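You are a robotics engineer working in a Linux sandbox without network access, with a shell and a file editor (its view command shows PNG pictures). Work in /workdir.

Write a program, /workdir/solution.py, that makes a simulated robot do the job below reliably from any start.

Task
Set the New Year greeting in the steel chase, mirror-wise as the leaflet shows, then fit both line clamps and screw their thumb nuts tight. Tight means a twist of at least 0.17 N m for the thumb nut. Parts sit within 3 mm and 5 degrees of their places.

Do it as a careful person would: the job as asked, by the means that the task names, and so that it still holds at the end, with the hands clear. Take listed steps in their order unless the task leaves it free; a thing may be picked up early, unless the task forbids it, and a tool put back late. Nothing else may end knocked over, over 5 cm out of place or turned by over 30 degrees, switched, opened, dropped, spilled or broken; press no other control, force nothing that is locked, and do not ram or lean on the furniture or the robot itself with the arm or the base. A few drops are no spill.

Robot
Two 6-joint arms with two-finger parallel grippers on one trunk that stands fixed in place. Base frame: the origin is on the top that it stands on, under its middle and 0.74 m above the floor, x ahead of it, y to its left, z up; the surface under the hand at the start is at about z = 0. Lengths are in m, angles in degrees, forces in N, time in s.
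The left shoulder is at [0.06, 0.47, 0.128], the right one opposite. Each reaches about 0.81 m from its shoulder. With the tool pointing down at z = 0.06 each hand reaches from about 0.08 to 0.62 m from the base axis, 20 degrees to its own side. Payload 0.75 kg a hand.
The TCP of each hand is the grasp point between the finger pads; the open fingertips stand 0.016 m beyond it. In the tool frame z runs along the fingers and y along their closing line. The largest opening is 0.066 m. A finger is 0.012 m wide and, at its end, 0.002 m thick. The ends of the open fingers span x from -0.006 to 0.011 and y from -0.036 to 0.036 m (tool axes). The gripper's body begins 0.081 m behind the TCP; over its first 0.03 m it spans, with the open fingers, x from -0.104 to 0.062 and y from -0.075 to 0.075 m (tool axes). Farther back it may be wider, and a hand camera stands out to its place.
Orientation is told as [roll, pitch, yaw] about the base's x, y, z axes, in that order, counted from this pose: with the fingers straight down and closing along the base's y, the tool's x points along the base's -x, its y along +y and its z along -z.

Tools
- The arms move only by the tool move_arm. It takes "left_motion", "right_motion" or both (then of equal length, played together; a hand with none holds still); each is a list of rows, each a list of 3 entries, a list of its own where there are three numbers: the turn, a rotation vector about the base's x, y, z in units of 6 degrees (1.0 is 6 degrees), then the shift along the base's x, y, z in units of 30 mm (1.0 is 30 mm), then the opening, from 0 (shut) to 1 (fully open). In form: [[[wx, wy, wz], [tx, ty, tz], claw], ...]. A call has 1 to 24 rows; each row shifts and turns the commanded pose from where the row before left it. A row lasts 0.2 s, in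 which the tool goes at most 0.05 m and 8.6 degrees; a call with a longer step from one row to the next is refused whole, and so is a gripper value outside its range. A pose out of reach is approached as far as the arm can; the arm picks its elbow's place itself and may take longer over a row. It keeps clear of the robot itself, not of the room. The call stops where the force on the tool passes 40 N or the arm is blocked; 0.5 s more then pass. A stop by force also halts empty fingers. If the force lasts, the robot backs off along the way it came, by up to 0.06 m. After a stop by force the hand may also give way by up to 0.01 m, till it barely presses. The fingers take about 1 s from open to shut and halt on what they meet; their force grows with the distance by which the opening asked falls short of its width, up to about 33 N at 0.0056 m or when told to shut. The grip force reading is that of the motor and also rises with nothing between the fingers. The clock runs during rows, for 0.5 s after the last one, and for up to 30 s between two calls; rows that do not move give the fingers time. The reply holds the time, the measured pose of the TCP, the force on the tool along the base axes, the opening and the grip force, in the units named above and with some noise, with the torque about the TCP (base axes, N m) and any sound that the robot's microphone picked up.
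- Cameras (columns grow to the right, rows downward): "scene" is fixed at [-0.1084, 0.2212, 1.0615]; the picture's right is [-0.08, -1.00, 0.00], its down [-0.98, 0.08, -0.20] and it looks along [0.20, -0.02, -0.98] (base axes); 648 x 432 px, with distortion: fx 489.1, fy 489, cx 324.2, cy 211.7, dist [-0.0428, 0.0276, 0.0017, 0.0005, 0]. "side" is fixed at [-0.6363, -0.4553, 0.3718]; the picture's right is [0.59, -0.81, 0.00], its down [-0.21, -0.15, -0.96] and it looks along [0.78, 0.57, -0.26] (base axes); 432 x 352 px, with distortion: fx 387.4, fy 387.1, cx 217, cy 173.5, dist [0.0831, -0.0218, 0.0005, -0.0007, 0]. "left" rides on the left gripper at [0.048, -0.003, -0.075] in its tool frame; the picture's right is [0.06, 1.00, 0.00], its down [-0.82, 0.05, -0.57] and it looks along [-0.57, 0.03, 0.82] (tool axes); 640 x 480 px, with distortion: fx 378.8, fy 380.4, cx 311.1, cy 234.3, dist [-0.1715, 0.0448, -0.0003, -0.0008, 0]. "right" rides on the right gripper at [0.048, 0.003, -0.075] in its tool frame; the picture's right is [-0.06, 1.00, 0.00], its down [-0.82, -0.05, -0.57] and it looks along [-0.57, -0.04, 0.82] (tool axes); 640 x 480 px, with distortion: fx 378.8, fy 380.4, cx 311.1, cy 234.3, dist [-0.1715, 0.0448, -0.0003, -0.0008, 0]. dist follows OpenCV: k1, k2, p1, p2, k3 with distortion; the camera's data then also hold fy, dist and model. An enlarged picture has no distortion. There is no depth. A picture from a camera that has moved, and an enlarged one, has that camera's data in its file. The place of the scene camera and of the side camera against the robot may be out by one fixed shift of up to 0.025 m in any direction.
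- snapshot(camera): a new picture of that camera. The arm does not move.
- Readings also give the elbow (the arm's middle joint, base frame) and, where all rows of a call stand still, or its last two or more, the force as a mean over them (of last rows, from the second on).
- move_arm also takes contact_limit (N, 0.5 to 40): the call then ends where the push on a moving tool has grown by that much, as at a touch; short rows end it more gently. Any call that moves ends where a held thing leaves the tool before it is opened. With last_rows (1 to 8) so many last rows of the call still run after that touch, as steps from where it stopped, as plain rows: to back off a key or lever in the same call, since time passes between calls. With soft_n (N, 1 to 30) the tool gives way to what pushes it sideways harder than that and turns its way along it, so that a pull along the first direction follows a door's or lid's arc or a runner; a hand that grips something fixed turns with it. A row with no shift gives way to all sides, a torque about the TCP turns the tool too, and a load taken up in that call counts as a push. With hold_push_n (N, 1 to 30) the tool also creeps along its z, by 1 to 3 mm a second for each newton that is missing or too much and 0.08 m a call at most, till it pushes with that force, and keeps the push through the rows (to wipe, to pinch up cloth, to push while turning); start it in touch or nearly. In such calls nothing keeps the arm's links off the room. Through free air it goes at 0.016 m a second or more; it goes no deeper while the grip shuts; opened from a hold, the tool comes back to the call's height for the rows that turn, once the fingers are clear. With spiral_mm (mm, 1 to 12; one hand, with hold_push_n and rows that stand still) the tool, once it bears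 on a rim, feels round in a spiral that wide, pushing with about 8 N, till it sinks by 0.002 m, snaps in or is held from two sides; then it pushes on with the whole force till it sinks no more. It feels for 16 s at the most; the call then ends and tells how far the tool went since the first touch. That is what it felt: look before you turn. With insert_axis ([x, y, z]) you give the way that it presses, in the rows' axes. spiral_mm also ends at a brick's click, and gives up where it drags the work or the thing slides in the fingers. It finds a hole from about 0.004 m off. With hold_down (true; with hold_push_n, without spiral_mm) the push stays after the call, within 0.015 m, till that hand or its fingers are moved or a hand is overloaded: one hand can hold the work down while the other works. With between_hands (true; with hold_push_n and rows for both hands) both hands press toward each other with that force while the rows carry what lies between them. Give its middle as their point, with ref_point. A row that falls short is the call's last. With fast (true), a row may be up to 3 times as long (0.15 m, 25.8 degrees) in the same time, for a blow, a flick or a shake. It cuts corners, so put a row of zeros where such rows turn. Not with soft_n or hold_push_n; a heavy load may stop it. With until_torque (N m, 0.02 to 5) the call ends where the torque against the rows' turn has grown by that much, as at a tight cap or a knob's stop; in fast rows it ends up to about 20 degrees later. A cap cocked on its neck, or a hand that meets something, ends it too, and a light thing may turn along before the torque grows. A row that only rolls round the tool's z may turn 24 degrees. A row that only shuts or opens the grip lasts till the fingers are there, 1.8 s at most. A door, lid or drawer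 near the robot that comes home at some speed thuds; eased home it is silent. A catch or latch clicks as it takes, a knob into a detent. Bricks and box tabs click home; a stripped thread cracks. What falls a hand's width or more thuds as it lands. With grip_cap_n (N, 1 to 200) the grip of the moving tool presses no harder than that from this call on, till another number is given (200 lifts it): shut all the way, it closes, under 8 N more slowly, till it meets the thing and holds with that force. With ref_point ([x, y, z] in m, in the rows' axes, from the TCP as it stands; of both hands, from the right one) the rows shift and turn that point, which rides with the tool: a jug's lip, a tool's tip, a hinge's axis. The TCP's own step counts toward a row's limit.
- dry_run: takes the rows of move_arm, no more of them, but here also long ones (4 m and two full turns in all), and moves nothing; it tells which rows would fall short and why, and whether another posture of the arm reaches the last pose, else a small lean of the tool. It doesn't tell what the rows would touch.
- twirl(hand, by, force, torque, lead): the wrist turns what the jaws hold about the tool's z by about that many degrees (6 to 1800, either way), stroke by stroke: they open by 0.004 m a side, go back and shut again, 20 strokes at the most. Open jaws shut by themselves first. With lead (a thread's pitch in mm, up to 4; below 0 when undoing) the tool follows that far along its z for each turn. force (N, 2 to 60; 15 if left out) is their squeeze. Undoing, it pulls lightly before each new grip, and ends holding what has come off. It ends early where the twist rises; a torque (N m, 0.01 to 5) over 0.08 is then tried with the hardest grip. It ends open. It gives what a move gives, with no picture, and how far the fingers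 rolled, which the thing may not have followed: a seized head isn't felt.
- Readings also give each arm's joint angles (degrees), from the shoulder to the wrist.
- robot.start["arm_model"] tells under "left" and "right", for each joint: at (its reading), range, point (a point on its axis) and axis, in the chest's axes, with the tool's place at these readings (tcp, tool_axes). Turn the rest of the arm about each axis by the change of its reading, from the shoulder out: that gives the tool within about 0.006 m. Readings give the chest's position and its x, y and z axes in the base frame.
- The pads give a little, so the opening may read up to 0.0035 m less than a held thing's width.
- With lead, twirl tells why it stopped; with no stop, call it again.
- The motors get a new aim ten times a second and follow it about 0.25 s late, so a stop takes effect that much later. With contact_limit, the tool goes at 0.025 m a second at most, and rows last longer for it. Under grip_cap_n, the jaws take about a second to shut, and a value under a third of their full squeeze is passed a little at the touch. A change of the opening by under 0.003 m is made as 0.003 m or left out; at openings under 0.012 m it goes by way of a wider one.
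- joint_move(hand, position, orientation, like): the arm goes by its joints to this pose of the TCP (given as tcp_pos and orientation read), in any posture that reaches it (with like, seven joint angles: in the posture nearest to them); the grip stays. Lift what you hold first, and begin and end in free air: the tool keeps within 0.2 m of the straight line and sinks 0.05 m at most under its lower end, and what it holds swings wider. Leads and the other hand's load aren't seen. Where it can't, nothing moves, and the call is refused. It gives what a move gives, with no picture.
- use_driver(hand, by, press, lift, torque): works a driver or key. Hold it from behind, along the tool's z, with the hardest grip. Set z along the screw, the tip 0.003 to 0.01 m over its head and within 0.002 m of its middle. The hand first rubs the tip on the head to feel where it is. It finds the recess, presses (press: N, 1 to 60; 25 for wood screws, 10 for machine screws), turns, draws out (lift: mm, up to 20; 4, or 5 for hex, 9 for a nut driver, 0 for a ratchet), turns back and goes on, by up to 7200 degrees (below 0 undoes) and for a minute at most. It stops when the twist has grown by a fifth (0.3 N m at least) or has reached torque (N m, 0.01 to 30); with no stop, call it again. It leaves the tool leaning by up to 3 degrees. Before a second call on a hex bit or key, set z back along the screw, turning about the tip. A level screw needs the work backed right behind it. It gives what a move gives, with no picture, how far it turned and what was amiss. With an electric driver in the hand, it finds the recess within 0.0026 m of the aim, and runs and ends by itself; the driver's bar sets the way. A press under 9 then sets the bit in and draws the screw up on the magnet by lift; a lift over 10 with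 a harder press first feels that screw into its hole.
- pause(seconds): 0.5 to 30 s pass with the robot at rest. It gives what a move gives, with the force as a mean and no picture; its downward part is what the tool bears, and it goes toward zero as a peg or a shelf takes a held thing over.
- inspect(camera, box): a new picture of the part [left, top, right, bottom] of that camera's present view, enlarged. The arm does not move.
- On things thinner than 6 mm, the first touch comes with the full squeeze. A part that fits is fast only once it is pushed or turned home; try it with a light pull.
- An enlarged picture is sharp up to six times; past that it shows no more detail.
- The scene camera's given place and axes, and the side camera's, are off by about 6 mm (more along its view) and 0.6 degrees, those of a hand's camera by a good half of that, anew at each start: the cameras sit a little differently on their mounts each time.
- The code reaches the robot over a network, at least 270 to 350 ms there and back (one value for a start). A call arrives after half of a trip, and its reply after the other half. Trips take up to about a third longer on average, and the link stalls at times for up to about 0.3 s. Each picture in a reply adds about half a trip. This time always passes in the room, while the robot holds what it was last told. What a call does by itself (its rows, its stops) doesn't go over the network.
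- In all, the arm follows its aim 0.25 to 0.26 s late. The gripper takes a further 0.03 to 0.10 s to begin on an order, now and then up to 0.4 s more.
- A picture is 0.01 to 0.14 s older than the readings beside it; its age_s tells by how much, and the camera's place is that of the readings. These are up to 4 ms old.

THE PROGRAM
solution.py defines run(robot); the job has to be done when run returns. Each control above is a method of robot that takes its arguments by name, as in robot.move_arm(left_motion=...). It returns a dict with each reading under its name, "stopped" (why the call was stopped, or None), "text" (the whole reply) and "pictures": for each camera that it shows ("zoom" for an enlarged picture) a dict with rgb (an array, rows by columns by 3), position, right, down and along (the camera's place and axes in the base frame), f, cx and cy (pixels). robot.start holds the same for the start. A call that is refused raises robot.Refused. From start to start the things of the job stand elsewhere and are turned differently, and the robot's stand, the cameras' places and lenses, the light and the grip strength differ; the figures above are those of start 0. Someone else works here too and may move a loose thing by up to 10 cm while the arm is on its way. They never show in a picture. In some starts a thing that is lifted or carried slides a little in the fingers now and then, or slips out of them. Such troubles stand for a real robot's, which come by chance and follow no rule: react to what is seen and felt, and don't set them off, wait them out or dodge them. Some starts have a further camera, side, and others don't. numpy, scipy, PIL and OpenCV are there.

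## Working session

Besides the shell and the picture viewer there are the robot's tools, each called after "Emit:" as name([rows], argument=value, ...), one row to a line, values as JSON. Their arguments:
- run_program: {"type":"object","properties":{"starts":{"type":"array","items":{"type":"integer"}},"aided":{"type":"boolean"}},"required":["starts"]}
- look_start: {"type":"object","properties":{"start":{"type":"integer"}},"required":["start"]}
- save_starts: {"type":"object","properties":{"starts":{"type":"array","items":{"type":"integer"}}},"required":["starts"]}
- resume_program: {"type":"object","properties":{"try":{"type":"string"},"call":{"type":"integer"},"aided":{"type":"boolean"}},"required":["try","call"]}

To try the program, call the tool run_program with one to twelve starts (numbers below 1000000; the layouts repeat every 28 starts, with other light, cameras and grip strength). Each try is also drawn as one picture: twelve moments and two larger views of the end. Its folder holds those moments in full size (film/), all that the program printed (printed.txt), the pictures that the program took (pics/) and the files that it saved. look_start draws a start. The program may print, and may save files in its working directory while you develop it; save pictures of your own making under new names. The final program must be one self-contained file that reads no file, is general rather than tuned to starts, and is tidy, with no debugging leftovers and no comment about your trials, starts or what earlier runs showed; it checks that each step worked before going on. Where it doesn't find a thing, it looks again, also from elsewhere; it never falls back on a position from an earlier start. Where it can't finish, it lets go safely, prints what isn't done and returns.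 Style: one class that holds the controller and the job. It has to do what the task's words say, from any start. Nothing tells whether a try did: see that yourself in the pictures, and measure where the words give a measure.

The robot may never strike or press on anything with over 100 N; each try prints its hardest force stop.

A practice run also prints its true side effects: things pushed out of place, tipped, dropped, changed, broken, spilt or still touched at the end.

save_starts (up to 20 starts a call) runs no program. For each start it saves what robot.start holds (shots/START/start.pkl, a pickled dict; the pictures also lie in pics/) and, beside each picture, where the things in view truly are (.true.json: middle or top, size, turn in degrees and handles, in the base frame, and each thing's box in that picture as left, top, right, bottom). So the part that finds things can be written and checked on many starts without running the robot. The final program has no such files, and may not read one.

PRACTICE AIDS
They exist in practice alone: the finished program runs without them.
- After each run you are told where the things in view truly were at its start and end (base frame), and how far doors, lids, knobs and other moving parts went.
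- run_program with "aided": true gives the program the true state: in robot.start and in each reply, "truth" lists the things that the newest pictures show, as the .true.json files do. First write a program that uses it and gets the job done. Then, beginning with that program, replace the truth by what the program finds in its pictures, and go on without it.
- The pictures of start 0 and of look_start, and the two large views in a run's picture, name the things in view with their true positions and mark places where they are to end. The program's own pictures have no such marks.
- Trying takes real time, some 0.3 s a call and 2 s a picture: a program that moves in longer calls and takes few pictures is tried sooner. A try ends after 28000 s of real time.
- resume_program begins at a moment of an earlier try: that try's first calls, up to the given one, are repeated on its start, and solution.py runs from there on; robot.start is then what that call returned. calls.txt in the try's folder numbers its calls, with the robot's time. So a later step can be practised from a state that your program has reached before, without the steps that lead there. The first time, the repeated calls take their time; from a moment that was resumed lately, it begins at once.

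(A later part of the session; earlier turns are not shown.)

Emit:
run_program(starts=[0,4,54], aided=true)

```text
start 0: the program ran to its end; ended at 2169 s after 1316 calls; force stops 0; side effects: none; picture: runs/028_start0/film.png
truly, at the start (base frame, m): steel type chase middle [0.193, 0.018, 0.015], turned -102.0 degrees; blank spacer middle [0.129, -0.194, 0.017], turned -100.0 degrees; letter h type middle [0.18, 0.332, 0.019], turned -84.0 degrees; letter a type middle [0.086, 0.27, 0.019], turned -84.0 degrees; letter p type middle [0.08, -0.186, 0.019], turned -100.0 degrees; letter p type middle [0.031, 0.317, 0.019], turned -84.0 degrees; letter y type middle [0.141, 0.223, 0.019], turned -84.0 degrees; blank spacer middle [0.042, 0.213, 0.017], turned -84.0 degrees; line clamp middle [0.188, 0.258, 0.013], turned -84.0 degrees; star type middle [0.071, -0.237, 0.019], turned -100.0 degrees; figure two type middle [0.12, -0.246, 0.019], turned -100.0 degrees; figure nought type middle [0.013, -0.28, 0.019], turned -100.0 degrees; figure two type middle [0.036, 0.265, 0.019], turned -84.0 degrees; figure seven type middle [0.031, -0.177, 0.019], turned -100.0 degrees; star type middle [0.081, 0.322, 0.019], turned -84.0 degrees; line clamp middle [0.174, -0.23, 0.013], turned -100.0 degrees
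truly, at the end (base frame, m): steel type chase middle [0.193, 0.018, 0.015], turned -102.0 degrees; blank spacer middle [0.161, -0.038, 0.017], turned 168.0 degrees; letter h type middle [0.18, 0.332, 0.019], turned -84.0 degrees; letter a type middle [0.086, 0.27, 0.019], turned -84.0 degrees; letter p type middle [0.08, -0.186, 0.019], turned -100.0 degrees; letter p type middle [0.031, 0.317, 0.019], turned -84.0 degrees; letter y type middle [0.141, 0.223, 0.019], turned -84.0 degrees; blank spacer middle [0.042, 0.213, 0.017], turned -84.0 degrees; line clamp middle [0.188, 0.258, 0.013], turned -84.0 degrees; star type middle [0.071, -0.237, 0.019], turned -100.0 degrees; figure two type middle [0.12, -0.246, 0.019], turned -100.0 degrees; figure nought type middle [0.013, -0.28, 0.019], turned -100.0 degrees; figure two type middle [0.036, 0.265, 0.019], turned -84.0 degrees; figure seven type middle [0.041, -0.206, 0.019], turned -105.0 degrees; star type middle [0.081, 0.322, 0.019], turned -84.0 degrees; line clamp middle [0.174, -0.23, 0.013], turned -100.0 degrees
Stopped, because not to be found: space. Not done: space of line 1, H of line 1, A of line 1, P of line 1, P of line 1, Y of line 1, space of line 1, star of line 2, 7 of line 2, 2 of line 2, 0 of line 2, 2 of line 2, star of line 2, clamp of line 1, clamp of line 2, nut of line 1, nut of line 2
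worst [351. 162. 120.]
cpu 594 setbacks ['83:the space slipped out', '722:not to be found: space', '1310:not to be found: space', '1310:not to be found: space']

start 4: the program ran to its end; ended at 1345 s after 880 calls; force stops 0; side effects: none; picture: runs/028_start4/film.png
truly, at the start (base frame, m): steel type chase middle [0.237, 0.043, 0.015], turned -56.0 degrees; blank spacer middle [0.253, -0.158, 0.017], turned -65.0 degrees; letter h type middle [0.297, 0.351, 0.019], turned -78.0 degrees; letter a type middle [0.21, 0.279, 0.019], turned -78.0 degrees; letter p type middle [0.208, -0.179, 0.019], turned -65.0 degrees; letter p type middle [0.151, 0.319, 0.019], turned -78.0 degrees; letter y type middle [0.27, 0.239, 0.019], turned -78.0 degrees; blank spacer middle [0.173, 0.217, 0.017], turned -78.0 degrees; line clamp middle [0.313, 0.278, 0.013], turned -78.0 degrees; star type middle [0.23, -0.226, 0.019], turned -65.0 degrees; figure two type middle [0.275, -0.205, 0.019], turned -65.0 degrees; figure nought type middle [0.207, -0.294, 0.019], turned -65.0 degrees; figure two type middle [0.162, 0.268, 0.019], turned -78.0 degrees; figure seven type middle [0.163, -0.2, 0.019], turned -65.0 degrees; star type middle [0.199, 0.33, 0.019], turned -78.0 degrees; line clamp middle [0.31, -0.161, 0.013], turned -65.0 degrees
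truly, at the end (base frame, m): steel type chase middle [0.237, 0.043, 0.015], turned -56.0 degrees; blank spacer middle [0.253, -0.158, 0.017], turned -65.0 degrees; letter h type middle [0.272, 0.027, 0.02], turned 124.0 degrees; letter a type middle [0.262, 0.042, 0.02], turned -57.0 degrees; letter p type middle [0.208, -0.179, 0.019], turned -65.0 degrees; letter p type middle [0.254, 0.055, 0.02], turned -57.0 degrees; letter y type middle [0.27, 0.239, 0.019], turned -78.0 degrees; blank spacer middle [0.28, 0.016, 0.018], turned 124.0 degrees; line clamp middle [0.313, 0.278, 0.013], turned -78.0 degrees; star type middle [0.23, -0.226, 0.019], turned -65.0 degrees; figure two type middle [0.275, -0.205, 0.019], turned -65.0 degrees; figure nought type middle [0.207, -0.294, 0.019], turned -65.0 degrees; figure two type middle [0.162, 0.268, 0.019], turned -78.0 degrees; figure seven type middle [0.163, -0.2, 0.019], turned -65.0 degrees; star type middle [0.199, 0.33, 0.019], turned -78.0 degrees; line clamp middle [0.31, -0.161, 0.013], turned -65.0 degrees
, step)
    ~~~~~~~~~~~~^^^^^^^^^^^^^^^^^^^^^^
  File "solution.py", line 1519, in persist
    return action(*arguments)
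  File "solution.py", line 1706, in carry_out
    if self.done>=STOP_AT: raise RuntimeError('enough')
                           ^^^^^^^^^^^^^^^^^^^^^^^^^^^^
RuntimeError: enough

worst [320.6 180.    0. ]
cpu 106 setbacks ['88:the space slipped out', '169:the H slipped out', '272:the fingers do not get into place', '358:the A slipped out', '457:the P slipped out', '745:the fingers do not get into place']

start 54: the program ran to its end; ended at 2092 s after 1255 calls; force stops 0; side effects: none; picture: runs/028_start54/film.png
truly, at the start (base frame, m): steel type chase middle [0.367, 0.065, 0.015], turned 95.0 degrees; blank spacer middle [0.312, 0.313, 0.017], turned 75.0 degrees; letter h type middle [0.389, -0.266, 0.019], turned 112.0 degrees; letter a type middle [0.463, -0.181, 0.019], turned 112.0 degrees; letter p type middle [0.36, 0.3, 0.019], turned 75.0 degrees; letter p type middle [0.528, -0.21, 0.019], turned 112.0 degrees; letter y type middle [0.397, -0.151, 0.019], turned 112.0 degrees; blank spacer middle [0.49, -0.114, 0.017], turned 112.0 degrees; line clamp middle [0.361, -0.196, 0.013], turned 112.0 degrees; star type middle [0.374, 0.35, 0.019], turned 75.0 degrees; figure two type middle [0.325, 0.363, 0.019], turned 75.0 degrees; figure nought type middle [0.435, 0.388, 0.019], turned 75.0 degrees; figure two type middle [0.509, -0.162, 0.019], turned 112.0 degrees; figure seven type middle [0.409, 0.287, 0.019], turned 75.0 degrees; star type middle [0.482, -0.229, 0.019], turned 112.0 degrees; line clamp middle [0.271, 0.352, 0.013], turned 75.0 degrees
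truly, at the end (base frame, m): steel type chase middle [0.367, 0.065, 0.015], turned 95.0 degrees; blank spacer middle [0.343, 0.109, 0.018], turned 95.0 degrees; letter h type middle [0.344, 0.096, 0.02], turned 95.0 degrees; letter a type middle [0.345, 0.079, 0.02], turned 95.0 degrees; letter p type middle [0.347, 0.059, 0.02], turned 95.0 degrees; letter p type middle [0.528, -0.21, 0.019], turned 112.0 degrees; letter y type middle [0.4, -0.148, 0.019], turned 117.0 degrees; blank spacer middle [0.49, -0.114, 0.017], turned 112.0 degrees; line clamp middle [0.36, -0.198, 0.013], turned 113.0 degrees; star type middle [0.374, 0.35, 0.019], turned 75.0 degrees; figure two type middle [0.325, 0.363, 0.019], turned 75.0 degrees; figure nought type middle [0.435, 0.388, 0.019], turned 75.0 degrees; figure two type middle [0.509, -0.162, 0.019], turned 112.0 degrees; figure seven type middle [0.409, 0.287, 0.019], turned 75.0 degrees; star type middle [0.482, -0.229, 0.019], turned 112.0 degrees; line clamp middle [0.271, 0.352, 0.013], turned 75.0 degrees
, step)
    ~~~~~~~~~~~~^^^^^^^^^^^^^^^^^^^^^^
  File "solution.py", line 1519, in persist
    return action(*arguments)
  File "solution.py", line 1706, in carry_out
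    if self.done>=STOP_AT: raise RuntimeError('enough')
                           ^^^^^^^^^^^^^^^^^^^^^^^^^^^^
RuntimeError: enough

worst [318.7 162.    0. ]
cpu 477 setbacks ['92:the space slipped out', '590:not to be found: space', '953:the H slipped out', '1002:the fingers do not get into place', '1038:the A slipped out', '1126:the P slipped out']
```

```bash
cd /workdir; wc src/*.py; cat src/a_head.py
```

```text
  308  1913 13745 src/a_head.py
  563  3519 31862 src/b_core.py
  683  4086 36669 src/c_job.py
    2     3    44 src/d_run.py
 1556  9521 82320 total
"""Set "HAPPY 2027" mirror-wise in the chase, fit both line clamps and tighten their nuts.

Lengths are in millimetres and poses are 4x4 matrices. A thing's frame lies in the middle of its
foot, x along the line of type and y toward the head of the letter.

One Kalman filter holds the joint offsets of both arms, the seats of the hand cameras and the poses
of all things. It is fed by fitting known outlines to the edges in the hand cameras' pictures.
"""
import re
from itertools import product
from types import SimpleNamespace as Record

import cv2
import numpy as np
from scipy.linalg import block_diag
from scipy.spatial.transform import Rotation

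# The two lines, each from the closed end of its slot; `way` is the side of that end along x.
LINES = (Record(y=21.0, way=1, kinds=("space", "H", "A", "P", "P", "Y", "space")),
         Record(y=-21.0, way=-1, kinds=("star", "7", "2", "0", "2", "star")))
NUT_TORQUE = 0.17

CHASE_TOP, SLOT_FLOOR, SLOT_HALF, SLOT_END, SLOT_BACK = 16.0, 8.0, 9.5, 51.0, 97.0
STUD_X, STUD_TOP, PITCH = 86.0, 29.0, 1.0
NUT_START, NUT_SEAT = 26.5, 20.0
FELT, DEPTH, RELIEF, CLAMP_HOLE = 7.0, 17.7, 2.2, 12.3
SIZES = {"chase": (210.0, 92.0, CHASE_TOP), "space": (9.8, DEPTH, 19.0),
         "clamp": (45.5, DEPTH, 12.0), "nut": (24.6, 24.6, 8.0)}
WIDTHS = {"H": 17.0, "A": 17.5, "P": 14.3, "Y": 16.2, "star": 22.8, "2": 13.6, "0": 13.9,
          "7": 12.9, "6": 14.7, "R": 15.2, "V": 18.0}
SIZES.update({kind: (width, DEPTH, 23.0) for kind, width in WIDTHS.items()})
PIECES = [kind for kind in SIZES if kind != "chase"]
REPEATS = {"H": 180, "0": 180, "space": 180, "nut": 10}  # degrees after which a piece looks the same
GRIP_DEPTHS = {"space": 9.0, "clamp": 6.0, "nut": 6.0, **dict.fromkeys(WIDTHS, 11.0)}

# Outlines of the raised, mirrored faces; the face lies to the left, and "/" begins a counter.
GLYPHS = {
    "H": "-7.1,7.2 -7.1,-7.2 -3.5,-7.2 -3.5,-1 3.5,-1 3.5,-7.2 7.1,-7.2 7.1,7.2 3.5,7.2 3.5,1.5 "
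         "-3.5,1.5 -3.5,7.2",
    "A": "-1.9,7.2 -7.35,-7.2 -4.25,-7.2 -2.8,-3.5 2.8,-3.5 4.25,-7.2 7.35,-7.2 1.9,7.2 / "
         "0,4.9 2.1,-1.2 -2.1,-1.2",
    "P": "-4.3,6.2 -5.3,5.1 -5.8,3.4 -5.7,1.4 -4.9,-.4 -3.6,-1.5 -2,-2.1 2.75,-2.1 2.75,-7.2 "
         "5.75,-7.2 5.75,7.2 -1.5,7.2 -3.1,6.9 / "
         "2.75,4.8 2.75,.2 -1,.2 -2.2,.8 -2.8,2.1 -2.7,3.6 -2,4.4 -.8,4.8",
    "Y": "-6.75,7.2 -1.55,-1.3 -1.55,-7.2 1.55,-7.2 1.55,-1.3 6.75,7.2 3.55,7.2 0,1.2 -3.55,7.2",
    "star": "-7.55,1.8 -3.15,-1.8 -4.7,-7.15 0,-4.05 4.7,-7.15 3.15,-1.8 7.55,1.8 1.95,2 0,7.2 "
            "-1.95,2",
    "2": "-3.4,6.5 -4.5,5.5 -5.1,4.2 -5,1.8 -3.7,-.1 .4,-3.2 1.7,-4.8 -5.35,-4.8 -5.35,-7.2 "
         "5.35,-7.2 5.35,-5.2 4.5,-3.7 2.4,-1.6 -1.2,1.4 -2.1,3 -1.7,4.2 -.4,4.9 1.3,4.6 2.2,3 "
         "5.25,3.1 4.7,5.1 3.2,6.6 1.3,7.2 -1.6,7.1",
    "0": "0,7.25 -2.6,6.75 -4.25,5.5 -5.2,3.5 -5.6,0 -5.2,-3.5 -4.15,-5.5 -2.5,-6.75 0,-7.25 "
         "2.5,-6.75 4.15,-5.5 5.2,-3.5 5.6,0 5.2,3.5 4.25,5.5 2.6,6.75 / "
         "0,5.1 1.3,4.7 2.05,3.4 2.35,0 2.05,-3.4 1.3,-4.6 0,-5 -1.3,-4.6 -2.05,-3.4 -2.35,0 "
         "-2.05,3.4 -1.3,4.7",
    "7": "-5.05,7.2 -5.05,4.9 -2.7,1.2 -1.3,-1.6 -.45,-4.2 -.15,-7.2 2.85,-7.2 2.6,-4.4 1.75,-1.7 "
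         ".55,.6 -2.25,4.85 5.05,4.85 5.05,7.2",
    "6": "-2.2,7 -4.4,6 -5.4,4 -2.4,3.6 -1.2,4.9 .9,4.8 2.3,3.2 2.6,.7 -.2,2 -3.8,1.4 -5.7,-.8 "
         "-5.8,-3.8 -3.8,-6.4 -.6,-7.2 3.2,-6.4 5.5,-3.4 5.9,1.4 4.4,5.2 1.6,7 / "
         "-.8,-.1 1.5,-.4 2.4,-2.2 1.8,-4.2 0,-5 -2,-4.2 -2.5,-2",
    "R": "-3.9,6.4 -5.2,4.7 -5.5,2.1 -4.6,.2 -2.6,-1.2 -6.1,-7.2 -3.1,-7.2 .1,-1.7 3.25,-1.7 "
         "3.25,-7.2 6.1,-7.2 6.1,7.2 -1.3,7.2 / -2.5,3.8 -1.1,4.8 3.25,4.8 3.25,.6 -1.3,.6 -2.7,2.1",
    "V": "-7.6,7.2 -1.75,-7.2 1.75,-7.2 7.6,7.2 4.1,7.2 0,-4.6 -4.1,7.2",
}

# What grows toward the inside of an outline, as a mix of red, green and blue; "any" has no sign.
COLOURS = {"light": (.58, .58, .58), "dark": (-.58, -.58, -.58), "red": (1, -.5, -.5),
           "steel": (-.5, -.5, 1), "blue": (-1, 0, 1), "green": (-1, 1, 0), "any": (0, 0, 0)}

# The gripper, in the tool frame. Finger edges: outer, tip, tip and back, for a shut +y finger.
FULL_OPENING, WRIST = 66.0, 200.0
TIP = np.array([3.5, 0.0, 15.3])
FINGER_EDGES = (((14.2, 15.7, -14), (8.7, 1.6, 15.5)), ((9.5, 0, 15.37), (-1, -.11, 15.2)),
                ((-1, -.11, 15.2), (-11.9, 2.96, -14)))
FINGER_COVER = ((11, -1, 17), (-2, -1, 17), (-26, 4, -40), (-15, 60, -45), (14, 75, -30),
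                (17, 22, -22), (11, 3, 17))
FINGER_HULL = ((-3, 15.3, 4), (4, 15.3, 4), (11, 15.3, 4), (-7, 0, 6), (12, 0, 8), (-13, -15, 10), (15, -15, 16),
               (-22, -30, 16), (22, -30, 22), (-30, -45, 25), (30, -45, 25))  # x, z and thickness
BODY = np.array([(x, y, -81) for x in (-104, 62, -90, 48) for y in range(-75, 76, 10)]
                + [(65, y, -63) for y in range(-20, 21, 10)], float)
DOWN = np.diag([-1.0, 1.0, -1.0, 1.0])
JOINTS = [0, 1, 3, 4, 5, 6]
DEGREE = np.pi / 180
CARRY, STROKE = 75.0, 320.0

# Degrees by which each joint's command has to lead it against gravity and against friction, with the
# wrist 400 mm from the shoulder, and what is added to that for each 150 mm more.
SAG = np.array([(0, 0), (-1.2, -.6), (-.2, .1), (0, 0), (-.05, -.1), (0, 0)])
FRICTION = np.array([(.13, 0), (1, .24), (.4, 0), (.02, 0), (.22, 0), (.1, 0)])

# The points of the table that a survey may have to look at.
GRID = np.mgrid[-140:660:20, -560:580:20]
TABLE = GRID.reshape(2, -1).T.astype(float)


def shift(x=0.0, y=0.0, z=0.0):
    pose = np.eye(4)
    pose[:3, 3] = x, y, z
    return pose


def step_pose(step):
    """The pose that a shift and a rotation vector stand for."""
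    pose = shift(*step[:3])
    pose[:3, :3] = cv2.Rodrigues(np.array(step[3:], float))[0]
    return pose


def pose_step(pose):
    return np.r_[pose[:3, 3], Rotation.from_matrix(pose[:3, :3]).as_rotvec()]


def turn(axis, degrees):
    return step_pose(np.eye(6)[3 + "xyz".index(axis)] * degrees * DEGREE)


def frame(axes, position):
    """A pose from three roughly square axes and a position."""
    left, _, right = np.linalg.svd(np.array(axes, float).T)
    pose = shift(*position)
    pose[:3, :3] = left @ right
    return pose


def invert(pose):
    return np.linalg.inv(pose)


def apply(pose, points):
    return np.asarray(points, float) @ pose[:3, :3].T + pose[:3, 3]


def adjoint(pose):
    axes = pose[:3, :3]
    return np.block([[axes, np.cross(pose[:3, 3], axes.T).T], [np.zeros((3, 3)), axes]])


def difference(pose, other):
    """The shift and the turn about base axes that lead from `other` to `pose`."""
    return np.r_[pose[:3, 3] - other[:3, 3], pose_step(pose @ invert(other))[3:]]


def displaced(pose, step):
    moved = step_pose(np.r_[0, 0, 0, step[3:]]) @ pose
    moved[:3, 3] = pose[:3, 3] + step[:3]
    return moved


def bearing(vector):
    return np.degrees(np.arctan2(vector[1], vector[0]))


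def wrap(degrees):
    return (degrees + 180) % 360 - 180


def distances(points, others):
    """How far each of `points` lies from the nearest of `others`, seen from above."""
    others = np.reshape(others, (-1, 2))
    return np.linalg.norm(np.asarray(points)[..., None, :2] - others, axis=-1).min(-1, initial=1000)


def hand_pose(heading, tilt, tip=TIP):
    """The tool's pose with its tip at the origin; a tilt leans it back, toward its camera."""
    return turn("z", heading) @ turn("y", -tilt) @ DOWN @ shift(*np.negative(tip))


def spread(shifts, degrees):
    return np.r_[np.broadcast_to(shifts, 3), np.broadcast_to(degrees, 3) * DEGREE]


def rectangle(x0, x1, y0, y1):
    return np.array([(x0, y0), (x1, y0), (x1, y1), (x0, y1)], float)


def circle(x, radius):
    angles = np.arange(24) * np.pi / 12
    return np.c_[x + radius * np.cos(angles), radius * np.sin(angles)]


def box_corners(size):
    foot = rectangle(-size[0] / 2, size[0] / 2, -size[1] / 2, size[1] / 2)
    return np.r_[np.c_[foot, np.zeros(4)], np.c_[foot, np.full(4, size[2])]]


def outline(polygon, z, colour, spacing, weight=1.0, near=1.0):
    """Edge samples round a polygon: point, tangent, colour, weight, and weight on the near side."""
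    samples = []
    for start, end in zip(polygon, np.roll(polygon, -1, 0)):
        length = np.linalg.norm(end - start)
        count = max(1, round(length / spacing))
        for part in (np.arange(count) + .5) / count:
            samples.append([*(start + part * (end - start)), z, *((end - start) / length), 0,
                            *COLOURS[colour], weight, weight * near])
    return samples


def make_shape(samples, size):
    samples = np.array(samples)
    return Record(points=samples[:, :3], tangents=samples[:, 3:6], colours=samples[:, 6:9],
                  weights=samples[:, 9], near=samples[:, 10], size=np.array(size))


def glyph_loops(kind):
    return [np.array([corner.split(",") for corner in loop.split()], float) for loop in GLYPHS[kind].split("/")]


def glyph_picture(kind, offset, half, cell):
    fine = np.zeros((4 * (2 * half + 1),) * 2, np.float32)
    loops = [((loop + offset) / cell + half) * 4 + 1.5 for loop in glyph_loops(kind)]
    cv2.fillPoly(fine, [np.round(loop).astype(np.int32) for loop in loops], 1)
    return cv2.GaussianBlur(cv2.resize(fine, None, fx=.25, fy=.25, interpolation=cv2.INTER_AREA), (0, 0), 1)


def shape_of(kind):
    """The edges by which a thing is known, all in the plane of its top."""
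    width, depth, top = SIZES[kind]
    rim = rectangle(-width / 2, width / 2, -depth / 2, depth / 2)
    if kind == "chase":
        samples = outline(rim, top, "steel", 3)
        samples += outline(rectangle(-90, 90, -42.55, -36.5), top, "red", 3)
        for line in LINES:
            ends = sorted((line.way * SLOT_END, -line.way * SLOT_BACK))
            slot = rectangle(*ends, line.y - SLOT_HALF, line.y + SLOT_HALF)
            samples += outline(slot, top, "any", 3, .2)
    elif kind == "clamp":
        samples = outline(rim, top, "blue", 1.5, near=0) + outline(rim, top, "any", 3, .3)
        samples += outline(circle(CLAMP_HOLE, 3.7)[::-1], top, "light", 1, near=.4)
    elif kind == "nut":
        samples = outline(circle(0, width / 2 - .3), top, "any", 1.5, .5)
        samples += outline(circle(0, 3.3), top, "any", 1, 1.5)
    elif kind == "space":
        samples = outline(rim - .15 * np.sign(rim), top, "any", 1)
    else:
        samples = []
        for polygon in glyph_loops(kind):
            samples += outline(polygon, top, "light", 1.2, near=.15)
        samples += outline(rim, top - RELIEF, "any", 2, .3, near=.3)
    return make_shape(samples, SIZES[kind])


def finger_shape(opening):
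    """The edges of both fingertips as the hand's camera sees them against the table."""
    samples = []
    for side in (-1, 1):
        for edge in FINGER_EDGES:
            start, end = (np.array(edge) + (0, opening / 2, 0)) * (1, side, 1)
            tangent = side * (end - start) / np.linalg.norm(end - start)
            samples += [[*(start + part * (end - start)), *tangent, *COLOURS["dark"], 1, 1]
                        for part in np.linspace(.12, .88, 10)]
    return make_shape(samples, (0, 0, 0))


def project(picture, points):
    """Pixels of points that are given in the camera's frame."""
    depth = np.maximum(points[..., 2], 1.0)
    x, y = points[..., 0] / depth, points[..., 1] / depth
    k1, k2, p1, p2, k3 = picture.dist
    r2 = np.minimum(x * x + y * y, 2.0)
    gain = 1 + r2 * (k1 + r2 * (k2 + r2 * k3))
    return np.stack([x * gain + 2 * p1 * x * y + p2 * (r2 + 2 * x * x),
                     y * gain + p1 * (r2 + 2 * y * y) + 2 * p2 * x * y], -1) * picture.focal + picture.centre


def sample(image, pixels, outside=None):
    grid = pixels.reshape(len(pixels), -1, 2).astype(np.float32)
    border = cv2.BORDER_REPLICATE if outside is None else cv2.BORDER_CONSTANT
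    values = cv2.remap(image, grid, None, cv2.INTER_LINEAR, borderMode=border, borderValue=outside or 0)
    return values.reshape(pixels.shape[:-1] + image.shape[2:])


def cover(mask, pixels):
    cv2.fillPoly(mask, [np.round(np.clip(pixels, -3000, 3000)).astype(np.int32)], 0)


def is_felt(colours):
    red, green, blue = np.moveaxis(colours, -1, 0)
    return (green > 1.15 * red + 1) & (green > 1.02 * blue)


def has_colour(kind, colours):
    """Which colours are those of a kind of piece: blue, brass, or a grey that is cooler than the table."""
    red, green, blue = np.moveaxis(colours + 12, -1, 0)
    if kind == "clamp":
        return (blue > 1.4 * red) & (blue > 1.1 * green)
    if kind in GLYPHS:
        return (blue < .62 * green) & (red > .95 * green)
    table = (red > .95 * green) & (blue < .9 * red) & (blue > .65 * red)
    warmth = np.median((blue / red)[table]) if table.mean() > .1 else .8
    return (blue > 1.1 * warmth * red) & (blue < 1.3 * red) & ~is_felt(colours) & (green > 45)


def job_steps():
    """All types, then the clamps, then the nuts, each with its place in the chase."""
    types, clamps, nuts = [], [], []
    for number, line in enumerate(LINES, 1):
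        edge, before = SLOT_END, None
        for kind in line.kinds:
            edge -= SIZES[kind][0] + .2
            place = shift(line.way * (edge + SIZES[kind][0] / 2), line.y, SLOT_FLOOR)
            types.append(Record(kind=kind, line=line, number=number, place=place, before=before, thing=None))
            before = types[-1]
        stud = shift(-line.way * STUD_X, line.y) @ turn("z", 90 + 90 * line.way)
        for steps, kind, place in ((clamps, "clamp", stud @ shift(-CLAMP_HOLE, 0, SLOT_FLOOR)),
                                   (nuts, "nut", stud @ shift(z=NUT_START))):
            steps.append(Record(kind=kind, line=line, number=number, place=place, before=before, thing=None))
    return types + clamps + nuts
```

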